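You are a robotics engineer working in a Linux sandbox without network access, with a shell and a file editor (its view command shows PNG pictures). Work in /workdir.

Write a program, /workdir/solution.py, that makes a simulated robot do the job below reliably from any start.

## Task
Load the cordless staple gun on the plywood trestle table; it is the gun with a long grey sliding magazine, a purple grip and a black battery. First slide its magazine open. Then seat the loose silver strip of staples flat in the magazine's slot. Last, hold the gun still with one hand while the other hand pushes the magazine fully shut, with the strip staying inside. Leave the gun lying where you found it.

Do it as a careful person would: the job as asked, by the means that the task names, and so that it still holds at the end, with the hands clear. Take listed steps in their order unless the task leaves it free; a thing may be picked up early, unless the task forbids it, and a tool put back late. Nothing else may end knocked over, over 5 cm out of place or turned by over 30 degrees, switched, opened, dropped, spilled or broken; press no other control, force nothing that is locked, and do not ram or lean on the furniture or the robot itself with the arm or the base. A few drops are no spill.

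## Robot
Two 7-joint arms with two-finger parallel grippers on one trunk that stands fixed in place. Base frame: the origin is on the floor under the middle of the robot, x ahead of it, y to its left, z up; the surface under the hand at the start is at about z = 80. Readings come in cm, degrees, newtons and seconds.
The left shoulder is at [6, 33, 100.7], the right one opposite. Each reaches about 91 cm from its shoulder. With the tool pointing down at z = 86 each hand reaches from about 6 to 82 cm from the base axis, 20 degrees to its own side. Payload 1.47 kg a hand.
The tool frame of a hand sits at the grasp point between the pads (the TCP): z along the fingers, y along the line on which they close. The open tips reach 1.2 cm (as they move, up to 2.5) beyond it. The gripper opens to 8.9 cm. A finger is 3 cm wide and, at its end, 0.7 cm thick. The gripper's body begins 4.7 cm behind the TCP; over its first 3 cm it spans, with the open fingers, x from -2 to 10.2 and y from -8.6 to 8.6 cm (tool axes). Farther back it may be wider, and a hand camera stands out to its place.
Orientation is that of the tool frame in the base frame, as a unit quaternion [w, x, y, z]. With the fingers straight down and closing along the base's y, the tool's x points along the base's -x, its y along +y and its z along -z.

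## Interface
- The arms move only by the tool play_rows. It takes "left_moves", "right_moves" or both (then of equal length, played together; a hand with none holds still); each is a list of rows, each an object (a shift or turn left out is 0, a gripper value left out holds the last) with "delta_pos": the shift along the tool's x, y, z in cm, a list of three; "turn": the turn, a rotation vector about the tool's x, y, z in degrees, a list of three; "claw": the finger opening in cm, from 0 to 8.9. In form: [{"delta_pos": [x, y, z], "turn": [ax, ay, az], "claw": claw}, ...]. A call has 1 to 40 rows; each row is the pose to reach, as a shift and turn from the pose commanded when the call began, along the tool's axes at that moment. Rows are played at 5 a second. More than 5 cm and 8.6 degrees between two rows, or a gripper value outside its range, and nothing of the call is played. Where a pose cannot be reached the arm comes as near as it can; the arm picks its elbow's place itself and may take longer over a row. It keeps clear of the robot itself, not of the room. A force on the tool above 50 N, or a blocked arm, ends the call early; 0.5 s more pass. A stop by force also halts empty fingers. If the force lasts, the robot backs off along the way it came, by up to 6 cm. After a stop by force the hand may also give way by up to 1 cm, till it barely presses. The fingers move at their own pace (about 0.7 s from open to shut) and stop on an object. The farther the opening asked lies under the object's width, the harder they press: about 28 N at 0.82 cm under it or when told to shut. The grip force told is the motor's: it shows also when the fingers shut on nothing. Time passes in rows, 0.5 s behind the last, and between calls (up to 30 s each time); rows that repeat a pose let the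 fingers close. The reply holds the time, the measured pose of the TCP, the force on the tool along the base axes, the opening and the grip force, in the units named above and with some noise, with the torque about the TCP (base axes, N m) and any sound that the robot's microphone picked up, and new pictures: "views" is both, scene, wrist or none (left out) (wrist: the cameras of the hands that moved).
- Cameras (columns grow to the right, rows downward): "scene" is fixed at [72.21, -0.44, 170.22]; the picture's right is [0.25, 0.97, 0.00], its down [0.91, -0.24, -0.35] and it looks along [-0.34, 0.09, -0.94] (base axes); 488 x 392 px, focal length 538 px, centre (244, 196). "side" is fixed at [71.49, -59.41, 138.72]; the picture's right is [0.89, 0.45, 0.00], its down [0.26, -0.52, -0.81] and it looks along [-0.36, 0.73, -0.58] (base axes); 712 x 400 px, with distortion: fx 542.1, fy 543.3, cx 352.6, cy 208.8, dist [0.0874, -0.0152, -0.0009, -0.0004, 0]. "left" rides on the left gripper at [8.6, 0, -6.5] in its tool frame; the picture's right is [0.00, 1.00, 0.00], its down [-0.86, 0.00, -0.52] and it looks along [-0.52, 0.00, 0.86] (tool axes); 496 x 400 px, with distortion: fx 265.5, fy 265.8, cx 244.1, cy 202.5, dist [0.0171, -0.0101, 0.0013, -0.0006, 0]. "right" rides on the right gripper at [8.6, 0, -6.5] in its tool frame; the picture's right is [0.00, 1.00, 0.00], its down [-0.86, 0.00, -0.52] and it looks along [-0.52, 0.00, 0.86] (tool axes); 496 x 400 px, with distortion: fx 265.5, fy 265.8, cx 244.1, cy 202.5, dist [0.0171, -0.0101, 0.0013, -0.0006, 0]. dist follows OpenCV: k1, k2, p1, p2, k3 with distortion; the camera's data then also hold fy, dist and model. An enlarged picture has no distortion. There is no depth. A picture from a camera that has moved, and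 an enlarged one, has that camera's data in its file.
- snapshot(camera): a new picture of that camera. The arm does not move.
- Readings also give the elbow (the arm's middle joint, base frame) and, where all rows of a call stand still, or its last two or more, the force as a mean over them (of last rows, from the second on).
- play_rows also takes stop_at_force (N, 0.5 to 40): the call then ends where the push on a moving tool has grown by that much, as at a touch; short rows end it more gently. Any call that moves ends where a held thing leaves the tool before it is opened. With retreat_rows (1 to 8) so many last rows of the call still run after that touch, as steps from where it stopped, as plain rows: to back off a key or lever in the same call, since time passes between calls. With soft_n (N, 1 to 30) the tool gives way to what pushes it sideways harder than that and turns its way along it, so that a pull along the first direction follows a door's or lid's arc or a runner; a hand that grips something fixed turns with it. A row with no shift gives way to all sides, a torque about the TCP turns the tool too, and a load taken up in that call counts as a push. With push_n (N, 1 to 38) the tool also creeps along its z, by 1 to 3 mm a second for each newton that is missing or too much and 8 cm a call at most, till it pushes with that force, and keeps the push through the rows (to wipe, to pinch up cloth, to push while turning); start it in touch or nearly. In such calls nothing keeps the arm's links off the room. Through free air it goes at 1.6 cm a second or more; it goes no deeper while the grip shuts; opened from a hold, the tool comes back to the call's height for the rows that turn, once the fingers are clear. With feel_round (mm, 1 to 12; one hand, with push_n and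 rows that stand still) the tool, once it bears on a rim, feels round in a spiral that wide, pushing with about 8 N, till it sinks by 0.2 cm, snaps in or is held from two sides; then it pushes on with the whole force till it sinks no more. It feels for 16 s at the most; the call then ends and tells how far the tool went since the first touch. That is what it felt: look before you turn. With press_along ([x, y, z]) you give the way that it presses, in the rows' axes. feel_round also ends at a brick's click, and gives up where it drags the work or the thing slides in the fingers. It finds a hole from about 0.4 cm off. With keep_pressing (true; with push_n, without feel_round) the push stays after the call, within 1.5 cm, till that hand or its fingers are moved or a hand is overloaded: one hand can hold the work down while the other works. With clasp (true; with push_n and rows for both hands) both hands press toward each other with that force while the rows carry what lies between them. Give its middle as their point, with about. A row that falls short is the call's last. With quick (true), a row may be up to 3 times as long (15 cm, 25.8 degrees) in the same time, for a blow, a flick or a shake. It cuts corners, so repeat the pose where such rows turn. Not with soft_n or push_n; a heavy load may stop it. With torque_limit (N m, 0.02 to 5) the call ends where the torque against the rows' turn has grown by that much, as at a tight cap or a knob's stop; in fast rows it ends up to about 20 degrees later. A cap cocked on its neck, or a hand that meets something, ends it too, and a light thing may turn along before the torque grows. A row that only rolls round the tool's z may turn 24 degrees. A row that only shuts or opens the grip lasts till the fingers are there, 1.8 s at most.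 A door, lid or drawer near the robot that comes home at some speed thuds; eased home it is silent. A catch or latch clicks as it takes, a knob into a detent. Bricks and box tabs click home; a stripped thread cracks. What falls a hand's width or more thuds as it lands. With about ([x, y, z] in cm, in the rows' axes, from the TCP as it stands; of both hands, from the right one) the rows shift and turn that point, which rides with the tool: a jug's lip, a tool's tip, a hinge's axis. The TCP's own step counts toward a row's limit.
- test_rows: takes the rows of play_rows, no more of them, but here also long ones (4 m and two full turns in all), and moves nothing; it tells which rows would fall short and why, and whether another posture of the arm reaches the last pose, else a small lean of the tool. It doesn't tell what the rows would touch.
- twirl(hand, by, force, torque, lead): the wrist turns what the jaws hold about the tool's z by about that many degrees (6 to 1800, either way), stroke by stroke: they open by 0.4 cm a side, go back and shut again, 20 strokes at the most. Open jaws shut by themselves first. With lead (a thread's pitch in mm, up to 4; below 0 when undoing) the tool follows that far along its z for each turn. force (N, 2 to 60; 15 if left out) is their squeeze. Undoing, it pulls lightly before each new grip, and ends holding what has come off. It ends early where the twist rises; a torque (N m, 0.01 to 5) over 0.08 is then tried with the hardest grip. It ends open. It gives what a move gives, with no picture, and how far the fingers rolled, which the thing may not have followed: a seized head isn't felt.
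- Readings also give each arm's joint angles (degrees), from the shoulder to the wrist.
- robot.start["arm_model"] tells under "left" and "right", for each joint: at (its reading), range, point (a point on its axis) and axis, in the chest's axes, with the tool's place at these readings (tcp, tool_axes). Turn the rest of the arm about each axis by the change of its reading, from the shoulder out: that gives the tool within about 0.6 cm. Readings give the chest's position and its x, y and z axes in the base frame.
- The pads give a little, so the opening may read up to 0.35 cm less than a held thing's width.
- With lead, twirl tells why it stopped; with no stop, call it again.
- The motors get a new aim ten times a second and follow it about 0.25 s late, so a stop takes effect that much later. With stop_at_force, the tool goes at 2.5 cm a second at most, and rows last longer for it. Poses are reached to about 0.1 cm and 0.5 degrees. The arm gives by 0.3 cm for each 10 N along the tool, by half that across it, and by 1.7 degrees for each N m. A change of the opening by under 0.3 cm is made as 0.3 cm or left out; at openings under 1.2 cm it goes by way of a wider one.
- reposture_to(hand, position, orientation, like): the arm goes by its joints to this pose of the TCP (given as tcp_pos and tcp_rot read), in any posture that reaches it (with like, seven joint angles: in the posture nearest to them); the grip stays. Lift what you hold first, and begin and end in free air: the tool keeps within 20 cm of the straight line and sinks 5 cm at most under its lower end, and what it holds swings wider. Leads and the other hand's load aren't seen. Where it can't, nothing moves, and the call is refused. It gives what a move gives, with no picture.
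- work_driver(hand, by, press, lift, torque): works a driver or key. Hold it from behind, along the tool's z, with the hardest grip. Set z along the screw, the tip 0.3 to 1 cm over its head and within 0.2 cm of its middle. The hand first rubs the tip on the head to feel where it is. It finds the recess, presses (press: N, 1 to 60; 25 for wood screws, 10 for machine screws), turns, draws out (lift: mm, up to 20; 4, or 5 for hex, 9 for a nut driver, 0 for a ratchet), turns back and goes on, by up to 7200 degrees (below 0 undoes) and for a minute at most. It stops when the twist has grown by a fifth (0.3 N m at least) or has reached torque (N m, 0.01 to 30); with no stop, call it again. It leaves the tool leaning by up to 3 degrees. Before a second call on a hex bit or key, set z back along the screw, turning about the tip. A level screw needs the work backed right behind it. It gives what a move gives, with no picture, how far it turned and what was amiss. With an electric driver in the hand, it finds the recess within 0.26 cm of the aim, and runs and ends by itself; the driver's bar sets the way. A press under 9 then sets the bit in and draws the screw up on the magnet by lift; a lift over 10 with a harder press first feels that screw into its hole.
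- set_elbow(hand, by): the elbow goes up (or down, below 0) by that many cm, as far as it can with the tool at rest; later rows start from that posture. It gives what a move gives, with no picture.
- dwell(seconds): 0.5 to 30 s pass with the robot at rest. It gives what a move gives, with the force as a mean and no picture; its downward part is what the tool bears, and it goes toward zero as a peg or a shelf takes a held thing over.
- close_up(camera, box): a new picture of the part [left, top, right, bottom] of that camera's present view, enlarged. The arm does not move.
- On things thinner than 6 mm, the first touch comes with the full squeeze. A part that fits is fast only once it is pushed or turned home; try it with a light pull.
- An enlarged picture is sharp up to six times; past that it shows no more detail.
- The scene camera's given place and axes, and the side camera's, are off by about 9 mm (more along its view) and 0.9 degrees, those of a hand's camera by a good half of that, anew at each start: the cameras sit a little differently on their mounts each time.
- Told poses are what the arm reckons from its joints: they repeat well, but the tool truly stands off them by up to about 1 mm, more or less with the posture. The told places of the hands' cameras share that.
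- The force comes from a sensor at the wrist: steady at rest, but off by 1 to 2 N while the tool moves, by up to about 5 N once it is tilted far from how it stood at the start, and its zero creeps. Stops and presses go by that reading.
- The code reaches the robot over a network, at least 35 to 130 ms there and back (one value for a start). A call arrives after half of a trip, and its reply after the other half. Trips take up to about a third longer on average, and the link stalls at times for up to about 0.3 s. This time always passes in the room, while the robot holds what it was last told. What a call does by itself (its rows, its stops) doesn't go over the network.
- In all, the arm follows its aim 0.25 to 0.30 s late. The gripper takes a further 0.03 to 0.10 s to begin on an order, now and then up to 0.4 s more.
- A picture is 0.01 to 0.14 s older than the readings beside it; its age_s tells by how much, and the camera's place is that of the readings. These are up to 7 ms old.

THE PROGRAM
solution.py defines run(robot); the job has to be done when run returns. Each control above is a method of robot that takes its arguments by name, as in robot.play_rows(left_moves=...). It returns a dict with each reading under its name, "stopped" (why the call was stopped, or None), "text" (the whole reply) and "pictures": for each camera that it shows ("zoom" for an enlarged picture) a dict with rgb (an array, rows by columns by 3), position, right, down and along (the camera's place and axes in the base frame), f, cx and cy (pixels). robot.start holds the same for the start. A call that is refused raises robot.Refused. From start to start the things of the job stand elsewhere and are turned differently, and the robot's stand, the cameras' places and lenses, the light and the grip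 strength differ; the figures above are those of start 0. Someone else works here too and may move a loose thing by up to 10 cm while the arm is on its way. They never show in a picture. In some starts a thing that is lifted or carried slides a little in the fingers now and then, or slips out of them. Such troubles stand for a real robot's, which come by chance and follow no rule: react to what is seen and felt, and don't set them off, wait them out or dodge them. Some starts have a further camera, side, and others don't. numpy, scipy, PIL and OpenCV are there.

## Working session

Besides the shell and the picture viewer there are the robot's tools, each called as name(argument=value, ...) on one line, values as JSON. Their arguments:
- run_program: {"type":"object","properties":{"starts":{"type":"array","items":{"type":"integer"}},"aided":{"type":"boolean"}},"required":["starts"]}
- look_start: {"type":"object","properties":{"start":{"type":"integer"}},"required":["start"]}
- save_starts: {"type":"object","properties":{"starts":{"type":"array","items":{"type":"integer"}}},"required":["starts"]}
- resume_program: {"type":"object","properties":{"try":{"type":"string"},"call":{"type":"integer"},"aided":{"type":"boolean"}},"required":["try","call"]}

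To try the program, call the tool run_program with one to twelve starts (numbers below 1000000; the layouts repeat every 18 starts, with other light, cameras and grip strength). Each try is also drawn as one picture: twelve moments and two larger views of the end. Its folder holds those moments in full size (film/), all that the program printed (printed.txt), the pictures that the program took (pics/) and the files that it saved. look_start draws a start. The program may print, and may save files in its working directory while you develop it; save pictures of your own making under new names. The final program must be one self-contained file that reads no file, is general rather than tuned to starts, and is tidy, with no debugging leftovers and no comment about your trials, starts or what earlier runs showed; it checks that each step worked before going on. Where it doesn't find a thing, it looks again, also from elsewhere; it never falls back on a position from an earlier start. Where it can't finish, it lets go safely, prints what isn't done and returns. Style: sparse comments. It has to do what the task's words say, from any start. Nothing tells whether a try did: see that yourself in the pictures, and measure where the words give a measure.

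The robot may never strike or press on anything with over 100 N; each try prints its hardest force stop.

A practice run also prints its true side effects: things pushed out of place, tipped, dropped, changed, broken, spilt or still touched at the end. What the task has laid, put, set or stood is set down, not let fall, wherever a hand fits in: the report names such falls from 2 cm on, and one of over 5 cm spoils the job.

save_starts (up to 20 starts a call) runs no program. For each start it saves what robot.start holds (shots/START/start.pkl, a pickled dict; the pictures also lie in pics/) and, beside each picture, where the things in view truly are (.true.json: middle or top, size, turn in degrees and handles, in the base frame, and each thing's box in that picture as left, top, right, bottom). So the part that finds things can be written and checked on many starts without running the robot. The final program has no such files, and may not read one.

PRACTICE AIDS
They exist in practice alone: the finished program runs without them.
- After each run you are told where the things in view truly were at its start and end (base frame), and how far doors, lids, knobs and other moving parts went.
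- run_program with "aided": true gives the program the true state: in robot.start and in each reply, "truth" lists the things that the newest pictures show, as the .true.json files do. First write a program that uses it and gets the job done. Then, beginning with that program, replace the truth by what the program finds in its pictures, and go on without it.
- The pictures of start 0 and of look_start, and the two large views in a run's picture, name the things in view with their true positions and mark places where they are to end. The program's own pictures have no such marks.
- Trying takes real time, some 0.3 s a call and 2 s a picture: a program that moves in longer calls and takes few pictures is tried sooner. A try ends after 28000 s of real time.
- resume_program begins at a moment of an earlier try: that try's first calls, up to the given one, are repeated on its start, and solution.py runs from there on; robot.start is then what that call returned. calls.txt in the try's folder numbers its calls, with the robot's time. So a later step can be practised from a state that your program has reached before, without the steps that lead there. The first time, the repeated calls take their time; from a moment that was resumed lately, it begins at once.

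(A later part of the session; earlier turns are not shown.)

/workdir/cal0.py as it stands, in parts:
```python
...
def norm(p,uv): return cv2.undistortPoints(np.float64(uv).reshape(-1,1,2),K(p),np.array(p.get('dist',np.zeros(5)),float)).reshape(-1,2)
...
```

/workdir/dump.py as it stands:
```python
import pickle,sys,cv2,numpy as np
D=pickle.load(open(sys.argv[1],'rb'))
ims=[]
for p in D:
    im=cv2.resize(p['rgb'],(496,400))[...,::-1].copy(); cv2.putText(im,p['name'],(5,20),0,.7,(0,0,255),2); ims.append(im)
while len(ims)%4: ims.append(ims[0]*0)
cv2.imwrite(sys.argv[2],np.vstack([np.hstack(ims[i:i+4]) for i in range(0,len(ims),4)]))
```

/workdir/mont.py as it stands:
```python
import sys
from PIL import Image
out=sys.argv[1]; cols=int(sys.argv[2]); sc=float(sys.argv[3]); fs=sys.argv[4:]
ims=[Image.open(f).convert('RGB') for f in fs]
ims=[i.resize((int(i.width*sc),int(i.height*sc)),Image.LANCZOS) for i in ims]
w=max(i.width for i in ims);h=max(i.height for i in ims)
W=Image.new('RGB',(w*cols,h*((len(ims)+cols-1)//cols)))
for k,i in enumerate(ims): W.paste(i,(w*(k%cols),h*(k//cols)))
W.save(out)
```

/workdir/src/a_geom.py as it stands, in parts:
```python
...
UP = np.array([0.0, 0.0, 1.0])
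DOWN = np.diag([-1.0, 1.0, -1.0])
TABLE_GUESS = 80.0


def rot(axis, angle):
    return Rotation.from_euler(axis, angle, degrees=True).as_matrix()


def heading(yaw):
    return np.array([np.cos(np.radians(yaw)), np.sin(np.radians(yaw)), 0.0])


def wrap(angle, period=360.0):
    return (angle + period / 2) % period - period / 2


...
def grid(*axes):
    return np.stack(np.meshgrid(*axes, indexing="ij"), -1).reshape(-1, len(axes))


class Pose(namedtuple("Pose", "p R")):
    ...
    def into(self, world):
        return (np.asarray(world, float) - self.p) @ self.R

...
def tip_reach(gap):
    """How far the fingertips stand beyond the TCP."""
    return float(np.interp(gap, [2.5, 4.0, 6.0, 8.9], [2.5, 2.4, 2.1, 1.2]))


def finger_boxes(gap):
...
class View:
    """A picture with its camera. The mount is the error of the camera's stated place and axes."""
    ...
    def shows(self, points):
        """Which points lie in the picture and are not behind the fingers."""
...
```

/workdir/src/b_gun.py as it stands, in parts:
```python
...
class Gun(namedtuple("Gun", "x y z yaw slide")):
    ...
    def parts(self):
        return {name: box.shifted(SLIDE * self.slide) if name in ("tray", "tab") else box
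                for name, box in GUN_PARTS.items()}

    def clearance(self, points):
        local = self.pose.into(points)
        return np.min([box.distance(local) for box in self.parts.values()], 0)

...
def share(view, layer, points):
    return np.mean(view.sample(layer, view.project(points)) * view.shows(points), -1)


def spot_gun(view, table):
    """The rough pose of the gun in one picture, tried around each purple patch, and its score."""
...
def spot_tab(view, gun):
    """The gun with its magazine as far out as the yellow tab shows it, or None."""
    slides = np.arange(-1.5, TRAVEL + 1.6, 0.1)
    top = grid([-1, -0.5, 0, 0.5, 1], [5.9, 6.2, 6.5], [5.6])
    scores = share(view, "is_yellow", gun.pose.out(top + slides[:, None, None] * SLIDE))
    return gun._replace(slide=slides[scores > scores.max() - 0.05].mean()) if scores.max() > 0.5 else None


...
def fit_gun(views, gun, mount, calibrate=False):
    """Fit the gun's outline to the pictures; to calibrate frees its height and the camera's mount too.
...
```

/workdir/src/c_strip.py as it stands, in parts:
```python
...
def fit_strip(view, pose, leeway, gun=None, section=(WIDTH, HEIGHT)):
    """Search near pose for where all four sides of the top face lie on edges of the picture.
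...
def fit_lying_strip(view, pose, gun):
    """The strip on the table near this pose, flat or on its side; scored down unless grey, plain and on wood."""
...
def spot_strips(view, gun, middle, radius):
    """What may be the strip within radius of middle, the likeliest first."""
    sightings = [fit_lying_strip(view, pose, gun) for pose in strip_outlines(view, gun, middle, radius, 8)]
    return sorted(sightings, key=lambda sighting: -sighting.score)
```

```bash
cd /workdir; cat > src/d_hand.py <<'E'


class Setback(Exception):
    """A step did not go as it should."""


def tool_axes(yaw, tilt=0.0):
    """Fingers down. The hand's camera looks along the heading yaw; a positive tilt lifts its side."""
    return rot("z", yaw) @ DOWN @ rot("y", tilt)


class Hand:
    def __init__(self, robot, name, readings):
        self.robot, self.name, self.readings = robot, name, readings
        self.side = 1 if name == "left" else -1
        self.mount, self.yaw, self.tilt = np.zeros(6), 0.0, 0.0
        self.read_angles(0.0)

    @property
    def pose(self):
        turn = Rotation.from_quat(np.roll(self.readings[self.name + "_tcp_rot"], -1))
        return Pose(np.array(self.readings[self.name + "_tcp_pos"], float), turn.as_matrix())

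    @property
    def gap(self):
        return self.readings[self.name + "_finger_gap"]

    @property
    def tip_height(self):
        return self.pose.out([0, 0, tip_reach(self.gap)])[2]

    def read_angles(self, near):
        axes = self.pose.R
        self.yaw = near + wrap(np.degrees(np.arctan2(-axes[0, 1], axes[1, 1])) - near)
        self.tilt = np.degrees(np.arcsin(axes[2, 0]))

    def handy(self, yaw, period=360.0, about=120.0):
        """The like yaw that suits this wrist's range best."""
        return self.side * about + wrap(yaw - self.side * about, period)

    def play(self, rows, **options):
        self.readings.update(self.robot.play_rows(**{self.name + "_moves": rows}, **options))
        return bool(self.readings["stopped"])

    def follow(self, path, claw=None, step=4.0, touch=None):
        """Go through waypoints (x, y, z, yaw, tilt). True on arrival, False when stopped or out of reach."""
        corners = np.array([[*self.pose.p, self.yaw, self.tilt], *path], float)
        points = []
        for a, b in zip(corners, corners[1:]):
            count = int(max(np.linalg.norm((b - a)[:3]) / step, np.linalg.norm((b - a)[3:]) / 7)) + 1
            points += [a + (b - a) * (k + 1) / count for k in range(count)]
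        points.append(points[-1])
        while points:
            here, rows = self.pose, []
            while points and len(rows) < 40 and abs(points[0][3] - self.yaw) < 130:
                point = points.pop(0)
                turn = Rotation.from_matrix(here.R.T @ tool_axes(*point[3:])).as_rotvec(degrees=True)
                rows.append({"delta_pos": here.into(point[:3]).tolist(), "turn": turn.tolist()})
                if claw is not None:
                    rows[-1]["claw"] = float(claw)
            stopped = self.play(rows, **({} if touch is None else {"stop_at_force": touch}))
            self.read_angles((self.yaw + point[3]) / 2)
            if stopped or np.linalg.norm(self.pose.p - point[:3]) > 0.9 or abs(self.yaw - point[3]) > 4:
                return False
        return True

    def move(self, point, yaw=None, tilt=0.0, **options):
        return self.follow([[*point, self.yaw if yaw is None else yaw, tilt]], **options)

    def reach(self, point, yaw=None, tilt=0.0, **options):
        if not self.move(point, yaw, tilt, **options):
            raise Setback(f"the {self.name} hand did not get to {np.round(point, 1)}")

    def rise(self, height, claw=None):
        if self.pose.p[2] < height - 0.5:
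            self.move(np.r_[self.pose.p[:2], height], tilt=self.tilt, claw=claw)

    def set_claw(self, opening):
        self.play([{"claw": float(opening)}] * 3)
        return self.gap

    def look(self):
        picture = self.robot.snapshot(camera=self.name)["pictures"][self.name]
        return View(picture, self.mount, self.pose, self.gap)

    def look_at(self, point, yaw, tilt, distance, claw=None):
        """A picture with the point in the part that the fingers leave free."""
        axes = tool_axes(yaw, tilt)
        self.move(point - axes @ (distance * FREE_SIGHT + HAND_CAMERA), yaw, tilt, claw=claw)
        return self.look()
E
cat > src/e_job.py <<'E'


HOLD_POINT, HOUSING_WIDTH = np.array([-4.2, -9.5, 3.4]), 5.6
TAB_POINT = np.array([0.0, 6.2, 7.3])
TRAVEL_HEIGHT, CARRY_HEIGHT, TIP = 12.0, 2.4, 2.5
ATTEMPTS = 10


def yaw_of(pose):
    return np.degrees(np.arctan2(pose.R[1, 0], pose.R[0, 0]))


def surface_points(boxes, spacing=0.5):
    return np.concatenate([grid(*[np.linspace(a, b, int((b - a) / spacing) + 2) for a, b in zip(box.low, box.high)])
                           for box in boxes])


class Job:
    def __init__(self, robot):
        self.robot, self.readings = robot, dict(robot.start)
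        self.hands = [Hand(robot, name, self.readings) for name in ("left", "right")]
        self.worker, self.holder = self.hands
        self.gun, self.table = None, TABLE_GUESS
        self.strip_was, self.not_strips, self.bad_grasps = None, [], []
        self.carrying = self.handled = False

    def gun_yaw(self, turn=0.0, period=180.0, about=180.0, hand=None):
        return (hand or self.worker).handy(self.gun.yaw + turn, period, about)

    def park(self, hand):
        hand.rise(self.table + TRAVEL_HEIGHT + 1)
        hand.move([35, 38 * hand.side, self.table + 25], 180 * hand.side)

    def fixed_views(self):
        for camera in self.robot.start["pictures"].keys() & {"scene", "side"}:
            yield View(self.robot.snapshot(camera=camera)["pictures"][camera])

    # The gun

    def gun_searches(self):
        if self.gun is None:
            yield [View(picture) for picture in self.robot.start["pictures"].values()]
        for hand in self.hands:
            self.park(hand)
        yield list(self.fixed_views())
        for hand in self.hands[::-1]:
            for x, y in ((45, 8), (45, 35), (65, 20)):
                yield [hand.look_at(np.array([x, y * hand.side, self.table]), 180 * hand.side, 20, 42)]
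            self.park(hand)

    def find_gun(self):
        """Find the gun, then fix its pose and the working hand's camera mount from four sides."""
        for views in self.gun_searches():
            score, gun = max((spot_gun(view, self.table) for view in views), key=lambda found: found[0])
            if score > 0.6 and self.measure_gun(gun):
                return
        raise Setback("the staple gun was not found")

    def measure_gun(self, gun):
        self.worker, self.holder = self.hands if abs(wrap(gun.yaw)) < 90 else self.hands[::-1]
        hand = self.worker
        self.park(self.holder)
        hand.rise(self.table + TRAVEL_HEIGHT)
        views = [hand.look_at(gun.pose.out([-7, y, 3]), yaw * hand.side, tilt, 28, claw=8.9)
                 for y, yaw, tilt in ((1, 20, 0), (1, 100, 20), (-3, 180, 30), (5, 180, -3))]
        score, gun = spot_gun(views[-2], self.table)
        gun = spot_tab(views[-1], gun) if score > 0.6 else None
        if gun is None:
            return False
        gun, mount, match = fit_gun(views, gun, hand.mount, calibrate=True)
        if match > 0.6:
            self.gun, self.table, hand.mount = gun, gun.z, mount
        return match > 0.6

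    def refit_gun(self, view):
        rough = spot_tab(view, self.gun)
        if rough is not None:
            gun, _, match = fit_gun([view], rough, self.worker.mount)
            if match > 0.45:
                self.gun = gun
                return True
        return False

    def check_gun(self):
        """Look where the gun lies now and how far its magazine is out."""
        self.worker.rise(self.table + TRAVEL_HEIGHT)
        if self.gun is None or not self.refit_gun(
                self.worker.look_at(self.gun.pose.out([-6, 3, 3]), self.gun_yaw(), 10, 26, claw=8.9)):
            self.find_gun()

    def gun_still_there(self, view):
        """Whether the parts of the gun that are in the picture still cover the wood."""
        tops = self.gun.pose.out(np.concatenate(
            [grid(np.linspace(box.low[0] + 0.6, box.high[0] - 0.6, 3), np.linspace(box.low[1] + 0.5, box.high[1] - 0.5, 3),
                  [box.high[2] - 0.2]) for name, box in self.gun.parts.items() if name not in ("nose", "tray")]))
        tops = tops[view.shows(tops)]
        return len(tops) < 8 or share(view, "is_wood", tops) < 0.35

    def hold_gun(self):
        """The holder takes the gun by its housing while the worker watches from over the tab."""
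        holder, worker = self.holder, self.worker
        worker.reach(self.over_tab(5.0), self.gun_yaw(), claw=3.5)
        point, yaw = self.gun.pose.out(HOLD_POINT), self.gun_yaw(hand=holder)
        holder.reach(point + UP * 9, yaw, claw=8.2)
        holder.reach(point + UP * 4.5)
        if not self.gun_still_there(worker.look()):
            raise Setback("the gun is no longer where it was")
        holder.reach(point, step=0.5, touch=8)
        if abs(holder.set_claw(HOUSING_WIDTH - 1.6) - HOUSING_WIDTH) > 0.5:
            raise Setback("the hand did not get hold of the gun")
        if not self.refit_gun(worker.look()):
            raise Setback("the tab is not where it was")

    def over_tab(self, by=0.0, slide=None):
        return self.gun.pose.out(TAB_POINT + SLIDE * (self.gun.slide if slide is None else slide) + UP * by)

    def take_tab(self):
        self.hold_gun()
        self.worker.reach(self.over_tab(1.5), self.gun_yaw())
        self.worker.reach(self.over_tab(), step=0.4, touch=5)
        self.worker.set_claw(1.5)

    def tab_slide(self):
        return self.gun.pose.into(self.worker.pose.p)[1] - TAB_POINT[1]

    def let_go(self):
        """Set down what is carried, open both hands and take them clear."""
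        worker, holder, clear = self.worker, self.holder, self.table + TRAVEL_HEIGHT
        if self.carrying and worker.gap > 0.5:
            worker.move(np.r_[worker.pose.p[:2], self.table + TIP], step=0.3, touch=2.5)
        self.carrying = False
        if worker.pose.p[2] < clear - 2 and 0.5 < worker.gap < 2.4:
            worker.set_claw(2.6)
        worker.rise(clear)
        if holder.pose.p[2] < clear:
            holder.set_claw(8.2)
        if abs(holder.pose.p[1]) < 36 or holder.pose.p[2] < clear:
            self.park(holder)

    def open_magazine(self):
        self.take_tab()
        self.worker.move(self.over_tab(slide=TRAVEL - 0.7), step=0.5, touch=40)
        self.worker.move(self.over_tab(slide=TRAVEL + 1.0), step=0.2, touch=6)
        self.let_go()
        self.check_gun()
        if self.gun.slide < TRAVEL - 0.7:
            raise Setback(f"the magazine came out only {self.gun.slide:.1f} cm")

    def shut_magazine(self):
        self.take_tab()
        if self.gun.slide > 1.5:
            self.worker.move(self.over_tab(slide=1.0), step=0.5, touch=25)
        for force in (15, 27, 40):
            self.worker.move(self.over_tab(slide=-1.6), step=0.15, touch=force)
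            if "click" in self.readings["text"] or self.tab_slide() < -1.0:
                break
        self.let_go()
        self.check_gun()
        if self.gun.slide > 0.2:
            raise Setback(f"the magazine is still {self.gun.slide:.1f} cm open")

    # The strip

    def strip_searches(self):
        hand, gun = self.worker, self.gun
        spots = [(-5, 24, 0, 20), (-5, 22, 90, 20), (-12, 30, 0, 30), (8, 28, 0, 15), (-5, 0, 0, 25), (6, 8, 0, 0),
                 (-14, 12, 90, 20), (-5, 40, 0, 20), (-5, -20, 0, 20), (-5, 24, 45, 5), (-5, 10, -45, 25)]
        if self.strip_was is not None:
            x, y, _ = gun.pose.into(self.strip_was)
            spots = [(x, y, 0, 20), (x, y, 90, 20)] + spots
        for k, (x, y, turn, tilt) in enumerate(spots):
            point = gun.pose.out([x, y, 0])
            hand.rise(self.table + TRAVEL_HEIGHT)
            view = hand.look_at(point, self.gun_yaw(turn, about=150), tilt, 28 if k < len(spots) - 11 else 35, claw=8.9)
            yield spot_strips(view, gun, point, 24)

    def find_strip(self):
        """Look for the strip, from one place after another, and end with the hand over its grasp."""
        for least in (0.68, 0.52):
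            for sightings in self.strip_searches():
                for pose, score in sightings[:2]:
                    if score > least - 0.06 and all(np.linalg.norm(pose.p - p) > 2 for p in self.not_strips):
                        found = self.hover_over(pose, least - 0.08)
                        if found is not None:
                            return found
                        self.not_strips.append(pose.p)
            self.not_strips = []
        raise Setback("the strip was not found")

    def hover_over(self, strip, least):
        hand = self.worker
        for _ in range(4):
            yaw, offset, claw = self.choose_grasp(strip)
            hand.rise(self.table + TRAVEL_HEIGHT - 1)
            hand.move(self.grasp_point(strip, yaw, offset) + UP * 8.5, yaw, claw=claw)
            sightings = spot_strips(hand.look(), self.gun, strip.p, 15)
            if not sightings or sightings[0].score < least:
                return None
            moved, strip = np.linalg.norm(sightings[0].pose.p - strip.p), sightings[0].pose
            if moved < 1.5:
                return strip, yaw + wrap(yaw_of(strip) - yaw, 180), offset, claw
        return None

    def grasp_point(self, strip, yaw, offset):
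        return np.r_[strip.p[:2], self.table + TIP] + heading(yaw) * offset

    def choose_grasp(self, strip):
        """Yaw, offset from the strip's middle and opening: near one end, with the fingers clear of the gun."""
        hand, options = self.worker, []
        near = hand.handy(yaw_of(strip), 180, 90)
        for claw in (3.0, 2.0):
            fingers = surface_points(finger_boxes(claw))
            for yaw in (near, near + 180 * hand.side):
                for offset in (2.6, 3.4, 1.5, 0.0, -1.5, -2.6, -3.4):
                    point = self.grasp_point(strip, yaw, offset)
                    room = self.gun.clearance(Pose(point, tool_axes(yaw)).out(fingers)).min()
                    cost = (abs(offset - 2.6) + (3 - claw) + abs(abs(yaw) - 90) / 90 + 10 * (abs(yaw) > 235)
                            + 40 * max(0.0, 0.5 - room)
                            + 12 * sum(np.linalg.norm(point - bad) < 1.2 for bad in self.bad_grasps))
                    options.append((cost, yaw, offset, claw))
        return min(options)[1:]

    def confirm_strip(self, strip):
        found, score = fit_lying_strip(self.worker.look(), strip, self.gun)
        if score < 0.5:
            raise Setback("the strip is no longer where it was")
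        return found

    def pick_strip(self):
        """Pinch the strip with the fingertips at the table. Returns its pose in the tool's frame."""
        hand = self.worker
        strip, yaw, offset, claw = self.find_strip()
        self.strip_was = strip.p
        hand.reach(self.grasp_point(strip, yaw, offset) + UP * 4.5, yaw)
        hand.reach(self.grasp_point(strip, yaw, offset) + UP * 2, step=0.5, touch=4)
        strip = self.confirm_strip(strip)
        yaw += wrap(yaw_of(strip) - yaw, 180)
        point = self.grasp_point(strip, yaw, offset)
        hand.move(point + UP * 1.2, yaw, step=0.5, touch=4)
        touched = not hand.move(point - UP * 0.5, step=0.2, touch=3)
        if hand.tip_height > self.table + 0.35:
            self.bad_grasps.append(point)
            raise Setback("the fingers met something beside the strip")
        if touched:
            self.table = hand.tip_height
        hand.move(np.r_[hand.pose.p[:2], self.table + TIP + 0.05])
        strip = self.confirm_strip(strip)
        self.handled = True
        gap = hand.set_claw(0)
        if not 0.6 < gap < 1.35:
            raise Setback("the fingers missed the strip")
        if gap < (WIDTH + HEIGHT) / 2:
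            self.roll_flat(strip)
            raise Setback("the strip lay on its side")
        self.carrying = True
        return Pose(np.array([hand.pose.into(strip.p)[0], 0, TIP + 0.05 - HEIGHT / 2]), DOWN)

    def roll_flat(self, strip):
        pass

    def carry(self, path, **options):
        arrived = self.worker.follow(path, claw=0, **options)
        self.strip_was = self.worker.pose.p
        if self.worker.gap < 0.6:
            raise Setback("the strip slipped out of the fingers")
        return arrived

    def measure_held(self, held):
        """Where the strip sits in the fingers now; it may have slid."""
        hand = self.worker
        view = hand.look()
        found, score = fit_strip(view, Pose(hand.pose.out(held.p), hand.pose.R @ held.R), (0.7, 0.15, 0.55, 7, 1.2))
        if score > 0.6:
            held = Pose(hand.pose.into(found.p) * [1, 0, 1], DOWN @ rot("y", np.degrees(np.arcsin(-found.R[2, 0]))))
        return held, view

    def route(self, held, goal):
        """A low way for the held strip to the goal (x, y, yaw), round or else over the gun."""
        hand = self.worker
        load = np.r_[held.out(grid(np.linspace(-4.5, 4.5, 13), [-0.55, 0.55], [-0.4])),
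                     surface_points(finger_boxes(WIDTH), 1.0)]
        base = self.table + load[:, 2].max() + CARRY_HEIGHT
        start, out = np.r_[hand.pose.p[:2], hand.yaw], np.r_[self.gun.pose.R[:2, 1], 0]
        routes = []
        for first, last in grid([0, 4, 8, 12], [0, 10]):
            corners = [start, start + out * first, goal + out * last, goal]
            states = np.concatenate([np.linspace(a, b, int(np.linalg.norm((b - a) * [1, 1, 0.15])) + 2)[1:]
                                     for a, b in zip(corners, corners[1:])])
            lifts, needed = np.arange(0, 4.6, 0.5), []
            for x, y, yaw in states:
                points = Pose(np.array([x, y, base]), tool_axes(yaw)).out(load) + lifts[:, None, None] * UP
                blocked = self.gun.clearance(points).min(1) < 0.7
                needed.append(lifts[blocked].max(initial=-0.5) + 0.5)
            needed = np.max([np.roll(np.pad(needed, 1, "edge"), k)[1:-1] for k in (-1, 0, 1)], 0)
            path = np.c_[states[:, :2], base + needed, states[:, 2], np.zeros(len(states))]
            routes.append((np.sum(1 + 2 * needed), [[*start[:2], *path[0, 2:3], start[2], 0], *path]))
        return min(routes, key=lambda found: found[0])[1]

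    def seat_strip(self, held):
        """Bring the strip beside the slot, then lower it in, free end first, till it touches."""
        hand, gun = self.worker, self.gun
        yaw, slot = self.gun_yaw(90, about=100), gun.pose.out([0, gun.slide, 0])
        beside = gun.pose.R[:, 0] * (4.0 if gun.pose.into(hand.pose.p)[0] > 0 else -4.0)
        self.carry(self.route(held, np.r_[(slot + beside - tool_axes(yaw) @ held.p)[:2], yaw]), step=2.0)
        held, view = self.measure_held(held)
        if not self.gun_still_there(view):
            raise Setback("the gun is no longer where it was")

        def waypoint(pitch, above):
            """The strip over the slot, its longer free end pitched down and this far above the slot's floor."""
            tilt = droop - pitch * free_end
            height = self.table - gun.z + SLOT_FLOOR + above + HEIGHT / 2 + LENGTH / 2 * np.sin(np.radians(pitch))
            return np.r_[slot + UP * height - tool_axes(yaw, tilt) @ held.p, yaw, tilt]

        free_end, droop = np.copysign(1, held.p[0]), np.degrees(np.arcsin(-held.R[2, 0]))
        fall = SLOT_RIM + 0.45 - SLOT_FLOOR - (held.p[2] + HEIGHT / 2 - TIP)
        pitch = np.clip(np.degrees(np.arcsin(fall / (LENGTH / 2 + abs(held.p[0])))), 8, 22)
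        level = waypoint(0, SLOT_RIM - SLOT_FLOOR + 0.6)
        if not self.carry([level + np.r_[beside, 0, 0], level, waypoint(pitch, 0.9)], step=1.0):
            raise Setback("the hand did not get over the slot")
        self.carry([waypoint(pitch, -0.6)], step=0.15, touch=2.5)
        hand.set_claw(2.2)
        self.carrying = False

    def strip_in_slot(self):
        """Whether a picture from over the slot shows the strip in it."""
        slot = self.gun.pose.out([0, self.gun.slide, SLOT_FLOOR + HEIGHT / 2])
        self.worker.rise(self.table + TRAVEL_HEIGHT - 1)
        view = self.worker.look_at(slot, self.gun_yaw(90, about=100), 0, 16, claw=5)
        return fit_strip(view, Pose(slot, self.gun.pose.R @ rot("z", 90)), (0.8, 0.65, 0, 0, 7)).score > 0.68

    def feel_slot(self, along=0.0):
        """The height over the slot's floor at which the shut fingertips meet something."""
        hand, floor = self.worker, self.gun.pose.out([0, self.gun.slide + along, 0])
        floor[2] = self.table + SLOT_FLOOR + TIP
        hand.reach(floor + UP * 5, self.gun_yaw(90, about=100), claw=0)
        hand.move(floor + UP * 2.2, step=0.5, touch=2.5)
        hand.move(floor + UP * 0.3, step=0.1, touch=2)
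        height = hand.pose.p[2] - floor[2]
        hand.rise(self.table + TRAVEL_HEIGHT - 1)
        return height

    def strip_is_seated(self):
        return self.handled and abs(self.feel_slot() - HEIGHT) < 0.19

    def advance(self):
        """Take the job as far as it goes from whatever state it is in."""
        self.check_gun()
        if not self.strip_is_seated():
            if self.gun.slide < TRAVEL - 0.7:
                self.open_magazine()
            self.seat_strip(self.pick_strip())
            self.check_gun()
            self.strip_in_slot()
            if not self.strip_is_seated():
                raise Setback("the strip does not lie flat in the slot")
        self.shut_magazine()
        if not self.strip_in_slot() and not self.strip_is_seated():
            raise Setback("the strip did not stay in the slot")


def run(robot):
    job, trouble = Job(robot), None
    for _ in range(ATTEMPTS):
        try:
            job.advance()
            trouble = None
            break
        except (Setback, robot.Refused) as error:
            trouble = error
            print("Setback:", error)
            job.let_go()
    job.worker.rise(job.table + 22)
    print("The gun is loaded and shut." if trouble is None else f"The gun is not loaded and shut: {trouble}.")
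E
python - <<'E'
s=open('/workdir/src/a_geom.py').read()
s=s.replace('''TABLE_GUESS = 80.0
''','''TABLE_GUESS = 80.0
HAND_CAMERA, FREE_SIGHT = np.array([8.6, 0.0, -6.5]), np.array([-0.29, 0.0, 0.957])
''')
open('/workdir/src/a_geom.py','w').write(s)
E
cat > dev.py <<'E'


import pickle as _pk, functools as _ft, time as _tm, traceback as _tb
_D=[]; _T={}; _R={}
def _log(*a):
    with open('log.txt','a') as f: f.write(' '.join(str(x) for x in a)+'\n')
_print=print
def print(*a): _log('##',*a); _print(*a)
def _tr(r):
    for t in r.get('truth') or []: _T[t['name']+('#top' if 'top' in t else '')]=t
def _ts():
    s=_T.get('staple strip'); g=_T.get('staple gun magazine#top'); m=_T.get('staple gun magazine')
    return f"T strip {s and (s['centre'],s['yaw'],s['tilt'])} slot {g and g['top']} {m and m.get('now')}" if _T else ''
def _fmt(x):
    if isinstance(x,Gun): return 'Gun'+str(np.round(x,2).tolist())
    if isinstance(x,Pose): return f"P{np.round(x.p,2).tolist()}y{yaw_of(x):.0f}p{np.degrees(np.arcsin(np.clip(x.R[2,0],-1,1))):.1f}"
    if isinstance(x,(tuple,list)): return '('+', '.join(_fmt(a) for a in x[:3 if isinstance(x,list) else 9])+')'
    if isinstance(x,np.ndarray): return str(np.round(x,2).tolist())
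    if isinstance(x,(float,np.floating)): return f"{x:.2f}"
    if isinstance(x,View): return 'view'
    return str(x)
def _wrap(o,n):
    f=globals()[n] if o is None else getattr(o,n)
    def w(*a,**k):
        r=f(*a,**k); _log(f"t{_R['r'].get('t')}",n,_fmt(r),_ts() if o is not None else ''); return r
    if o is None: globals()[n]=w
    else: setattr(o,n,w)
for _n in('fit_gun','spot_strips'): _wrap(None,_n)
for _n in('hold_gun','open_magazine','shut_magazine','hover_over','confirm_strip','pick_strip','measure_held','seat_strip','strip_in_slot','feel_slot','gun_still_there'): _wrap(Job,_n)
_play=Hand.play
def _p(self,rows,**o):
    r=_play(self,rows,**o); R=self.readings; _R['r']=R; _tr(R)
    if r or 'out of reach' in R['text'] or 'heard' in R['text']:
        _log(f"t{R['t']}",self.name,o,R[self.name+'_tcp_pos'],'F',R[self.name+'_wrist_force'],'gap',self.gap,str(R['stopped'])[:70],[x[:200] for x in R['text'].split('\n') if 'out of reach' in x or 'heard' in x],_ts() if 'left the tool' in R['text'] else '')
    return r
Hand.play=_p
def _look(self):
    r=self.robot.snapshot(camera=self.name); p=r['pictures'][self.name]; _tr(r)
    import inspect
    name='/'.join(f.function for f in inspect.stack()[1:5] if f.function not in('w','look_at','<listcomp>','run','_run'))
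    _D.append(dict(p,name=name,tool=tuple(self.pose),gap=self.gap,mount=self.mount.copy(),truth=dict(_T),gun=_R['job'].gun and tuple(_R['job'].gun)))
    return View(p,self.mount,self.pose,self.gap)
Hand.look=_look
_init=Job.__init__
def _i(self,robot): _init(self,robot); _R['job']=self; _R['r']=self.readings
Job.__init__=_i
_run=run
def run(robot):
    try: (globals().get('_experiment') or _run)(robot)
    except Exception: _log(_tb.format_exc()); raise
    finally:
        _pk.dump(_D,open('data.pkl','wb')); _log('end',_R['r'].get('t'),_ts())
E
cat > build.sh <<'E'
#!/bin/bash
cd /workdir; cat src/[a-z]_*.py > final.py
if [ "$1" = final ]; then cp final.py solution.py; else cat final.py dev.py $1 > solution.py; fi
python -c "import ast;ast.parse(open('solution.py').read())"; wc -l final.py
E
chmod +x build.sh; ./build.sh
```

```text
896 final.py
```

run_program(starts=[1], aided=true)

```text
start 1: the program ran to its end; ended at 136 s after 77 calls; force stops 0; side effects: none; picture: runs/011_start1/film.png
truly, at the start (base frame, cm): staple gun magazine middle [47.9, -15.7, 83.3], slid to 0.0 (shut 0.0, open 11.0); staple strip middle [54.2, 10.5, 80.4], turned -69.0 degrees; staple gun magazine top [47.9, -17.5, 82.5], turned 90.0 degrees; staple gun middle [42.2, -19.6, 82.6], turned -180.0 degrees; staple gun trigger middle [39.0, -22.0, 82.2], slid to -0.0 (shut 0.0, open 0.7); staple gun battery release catch middle [36.1, -5.6, 85.2], turned to -0.0 degrees (shut 0.0, open 10.0); stapler safety nose middle [51.3, -28.2, 82.6], slid to -0.0 (shut 0.0, open 0.8); seam roller wheel middle [35.0, 23.0, 81.9], turned to 0.0 degrees (shut 0.0, open 360.0); staple gun battery middle [36.1, -6.6, 82.6], turned -180.0 degrees; blue underlay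 piece middle [62.0, -19.0, 81.9], turned 90.0 degrees; plywood subfloor panel middle [62.0, -19.0, 80.9], turned 90.0 degrees; blistered cork panel middle [50.0, 35.0, 80.7], turned 90.0 degrees; seam roller middle [32.9, 36.3, 81.5], turned 90.0 degrees
truly, at the end (base frame, cm): staple gun magazine middle [47.6, -15.4, 83.3], slid to 0.0 (shut 0.0, open 11.0); staple strip middle [47.7, -17.1, 83.1], turned -88.0 degrees; staple gun magazine top [47.7, -17.2, 82.5], turned 91.0 degrees; staple gun middle [42.0, -19.5, 82.6], turned -179.0 degrees; staple gun battery release catch middle [35.6, -5.5, 85.2], turned to -0.0 degrees (shut 0.0, open 10.0); staple gun trigger middle [38.9, -21.9, 82.2], slid to -0.0 (shut 0.0, open 0.7); staple gun battery middle [35.6, -6.5, 82.6], turned -179.0 degrees; stapler safety nose middle [51.3, -27.8, 82.6], slid to -0.0 (shut 0.0, open 0.8); blue underlay piece middle [62.0, -19.0, 81.9], turned 90.0 degrees; plywood subfloor panel middle [62.0, -19.0, 80.9], turned 90.0 degrees; damp pine board middle [78.0, -17.0, 80.9], turned 90.0 degrees; seam roller wheel middle [35.0, 23.0, 81.9], turned to 0.0 degrees (shut 0.0, open 360.0)
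truly, parts that move: staple gun magazine slides from 0 (shut) to 110 (open) mm: 0 at the start, 0 to 110 on the way, 0 at the end; staple gun trigger slides from 0 (shut) to 7 (open) mm: -0 at the start, -0 to -0 on the way, -0 at the end; staple gun battery release catch turns from 0 (shut) to 10 (open) degrees: -0 at the start, -0 to -0 on the way, -0 at the end; stapler safety nose slides from 0 (shut) to 8 (open) mm: -0 at the start, -0 to -0 on the way, -0 at the end; seam roller wheel turns from 0 (shut) to 360 (open) degrees: 0 at the start, 0 to 0 on the way, 0 at the end
The gun is loaded and shut.
```

```bash
cd /workdir; cut -c1-300 runs/011_start1/log.txt; python dump.py runs/011_start1/data.pkl pics/d.png; python mont.py pics/d.png 1 0.8 pics/d.png
```

```text
t17.8 fit_gun (Gun[47.99, -17.33, 79.83, 0.69, -0.06], [-0.02, -0.42, -0.17, -0.32, -0.08, -0.52], 0.90) 
t23.4 gun_still_there True T strip ([54.2, 10.5, 80.4], -69.0, 0) slot [47.9, -17.5, 82.5] 0.0
t28.0 fit_gun (Gun[48.01, -17.48, 79.83, 0.73, -0.02], [-0.02, -0.42, -0.17, -0.32, -0.08, -0.52], 0.55) 
t28.0 hold_gun None T strip ([54.2, 10.5, 80.4], -69.0, 0) slot [47.9, -17.4, 82.5] 0.0
t40.1 left {'stop_at_force': 6} [47.74, 0.38, 87.18] F [-0.2, -2.9, -0.6] gap 1.52 stopped in row 10 (left hand): the force on the tool changed by as muc [] 
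t49.5 fit_gun (Gun[47.8, -17.07, 79.83, 1.63, 11.04], [-0.02, -0.42, -0.17, -0.32, -0.08, -0.52], 0.95) 
t49.5 open_magazine None T strip ([54.2, 10.5, 80.4], -69.0, 0) slot [47.5, -6.1, 82.5] 11.0
t51.6 spot_strips ((P[54.18, 10.74, 80.23]y113p0.0, 0.82), (P[30.64, 28.09, 80.23]y17p0.0, 0.29), (P[42.25, -7.93, 80.23]y0p0.0, 0.02)) 
t56.0 spot_strips ((P[54.21, 10.5, 80.23]y112p0.0, 0.75), (P[63.07, 16.5, 80.23]y98p0.0, 0.52), (P[53.16, 12.91, 80.23]y115p0.0, 0.19)) 
t56.0 hover_over (P[54.21, 10.5, 80.23]y112p0.0, 111.55, 2.60, 3.00) T strip ([54.2, 10.5, 80.4], -69.0, 0) slot [47.5, -6.1, 82.5] 11.0
t60.1 confirm_strip P[54.17, 10.5, 80.23]y112p0.0 T strip ([54.2, 10.5, 80.4], -69.0, 0) slot [47.5, -6.1, 82.5] 11.0
t63.6 left {'stop_at_force': 3} [53.21, 12.97, 82.52] F [-0.2, -0.1, 0.1] gap 2.96 stopped in row 7 (left hand): the force on the tool changed by as much [] 
t64.7 confirm_strip P[54.14, 10.47, 80.23]y112p0.0 T strip ([54.2, 10.5, 80.4], -69.0, 0) slot [47.5, -6.1, 82.5] 11.0
t66.5 pick_strip P[2.67, 0.0, 2.15]y180p0.0 T strip ([54.2, 10.5, 80.4], -68.0, 0) slot [47.5, -6.1, 82.5] 11.0
t72.7 measure_held (P[2.7, 0.0, 2.38]y180p-0.3, view) T strip ([51.4, -6.0, 83.3], -88.0, 0) slot [47.5, -6.1, 82.5] 11.0
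t72.7 gun_still_there True T strip ([51.4, -6.0, 83.3], -88.0, 0) slot [47.5, -6.1, 82.5] 11.0
t78.4 left {'stop_at_force': 2.5} [47.5, -4.03, 86.92] F [0.3, -0.3, -0.9] gap 1.07 stopped in row 10 (left hand): the force on the tool changed by as muc [] 
t79.8 seat_strip None T strip ([47.5, -5.9, 83.1], -88.0, 0) slot [47.5, -6.1, 82.5] 11.0
t84.6 fit_gun (Gun[47.8, -17.06, 79.83, 1.63, 11.01], [-0.02, -0.42, -0.17, -0.32, -0.08, -0.52], 0.94) 
t88.2 strip_in_slot True T strip ([47.5, -5.9, 83.1], -88.0, 0) slot [47.5, -6.1, 82.5] 11.0
t95.9 left {'stop_at_force': 2} [47.48, -6.07, 85.98] F [0.0, 0.0, 0.3] gap 0.0 stopped in row 18 (left hand): the force on the tool changed by as muc [] 
t97.1 feel_slot 0.73 T strip ([47.5, -5.9, 83.1], -88.0, 0) slot [47.5, -6.1, 82.5] 10.99
t103.6 gun_still_there True T strip ([47.5, -5.9, 83.1], -88.0, 0) slot [47.5, -6.1, 82.5] 10.99
t108.2 fit_gun (Gun[47.98, -17.05, 79.83, 1.96, 10.83], [-0.02, -0.42, -0.17, -0.32, -0.08, -0.52], 0.90) 
t108.2 hold_gun None T strip ([47.4, -5.9, 83.1], -88.0, 0) slot [47.4, -6.1, 82.5] 10.99
t121.6 left {'stop_at_force': 15} [48.19, -11.66, 86.99] F [-0.5, 11.9, 2.3] gap 1.7 None ['heard: click'] 
t130.5 fit_gun (Gun[47.78, -17.09, 79.83, 2.07, -0.06], [-0.02, -0.42, -0.17, -0.32, -0.08, -0.52], 0.96) 
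t130.5 shut_magazine None T strip ([47.7, -17.1, 83.1], -88.0, 0) slot [47.7, -17.2, 82.5] 0.0
t134.1 strip_in_slot True T strip ([47.7, -17.1, 83.1], -88.0, 0) slot [47.7, -17.2, 82.5] 0.0
## The gun is loaded and shut.
end 135.7 T strip ([47.7, -17.1, 83.1], -88.0, 0) slot [47.7, -17.2, 82.5] 0.0
```

View /workdir/pics/d.png

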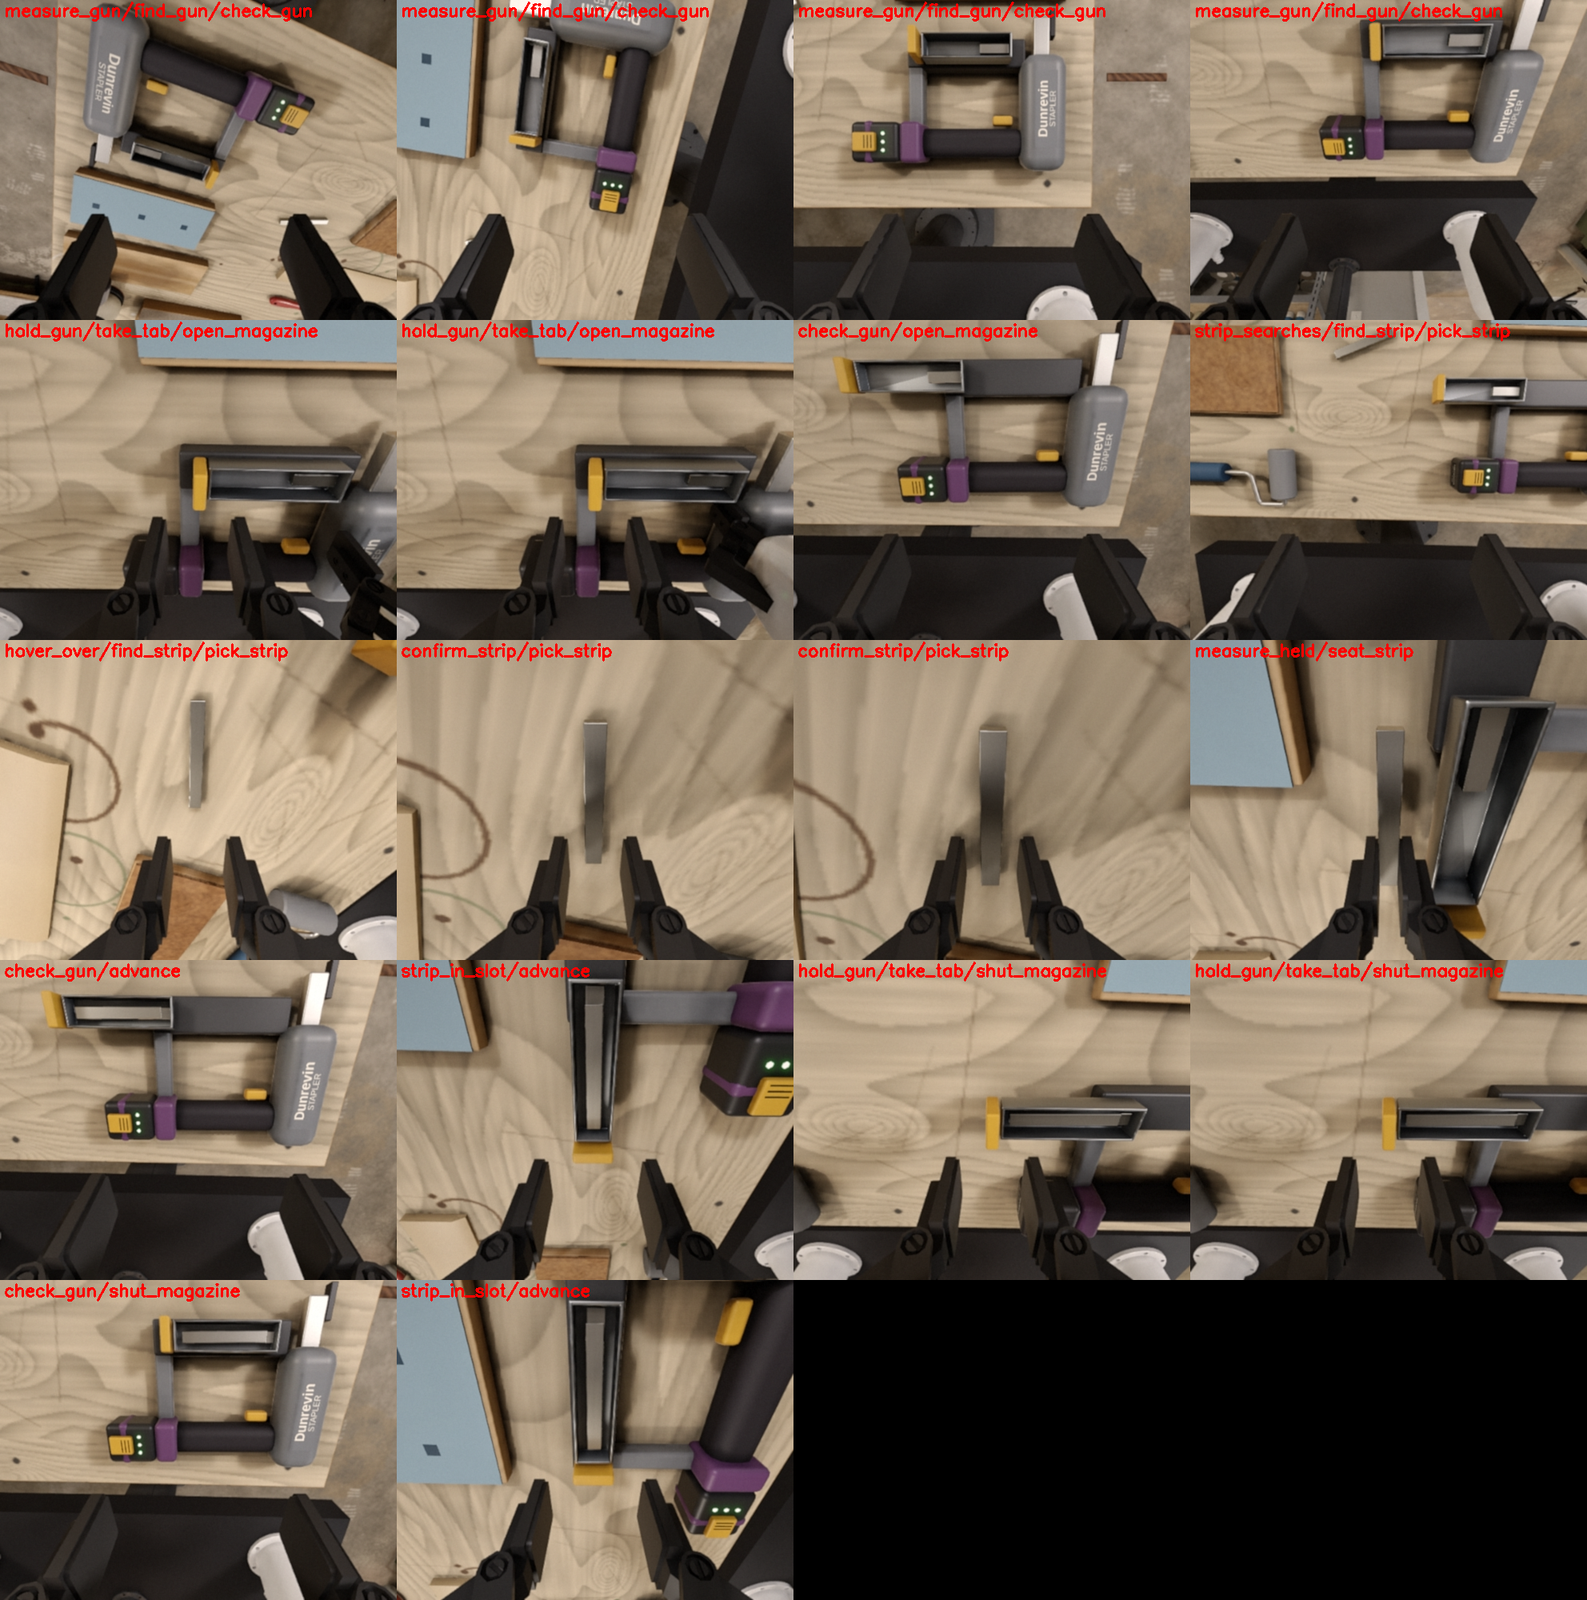

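```bash
cd /workdir; python - <<'E'
s=open('src/e_job.py').read()
s=s.replace('''        views = [hand.look_at(gun.pose.out([-7, y, 3]), yaw * hand.side, tilt, 28, claw=8.9)
                 for y, yaw, tilt in ((1, 20, 0), (1, 100, 20), (-3, 180, 30), (5, 180, -3))]
        score, gun = spot_gun(views[-2], self.table)''','''        views = [hand.look_at(gun.pose.out([x, y, 3]), yaw * hand.side, tilt, 29, claw=8.9) for x, y, yaw, tilt in
                 ((-7, 10, 10, 0), (-7, -6, 10, 20), (-14, 1, 95, 20), (-5, -7, 180, 30), (-6, 12, 180, 0))]
        score, gun = spot_gun(views[-2], self.table)''')
s=s.replace("spots = [(-5, 24, 0, 20),","spots = [(-3, 25, 0, 20),").replace("else 35, claw","else 37, claw")
open('src/e_job.py','w').write(s)
E
./build.sh
```

```text
896 final.py
```

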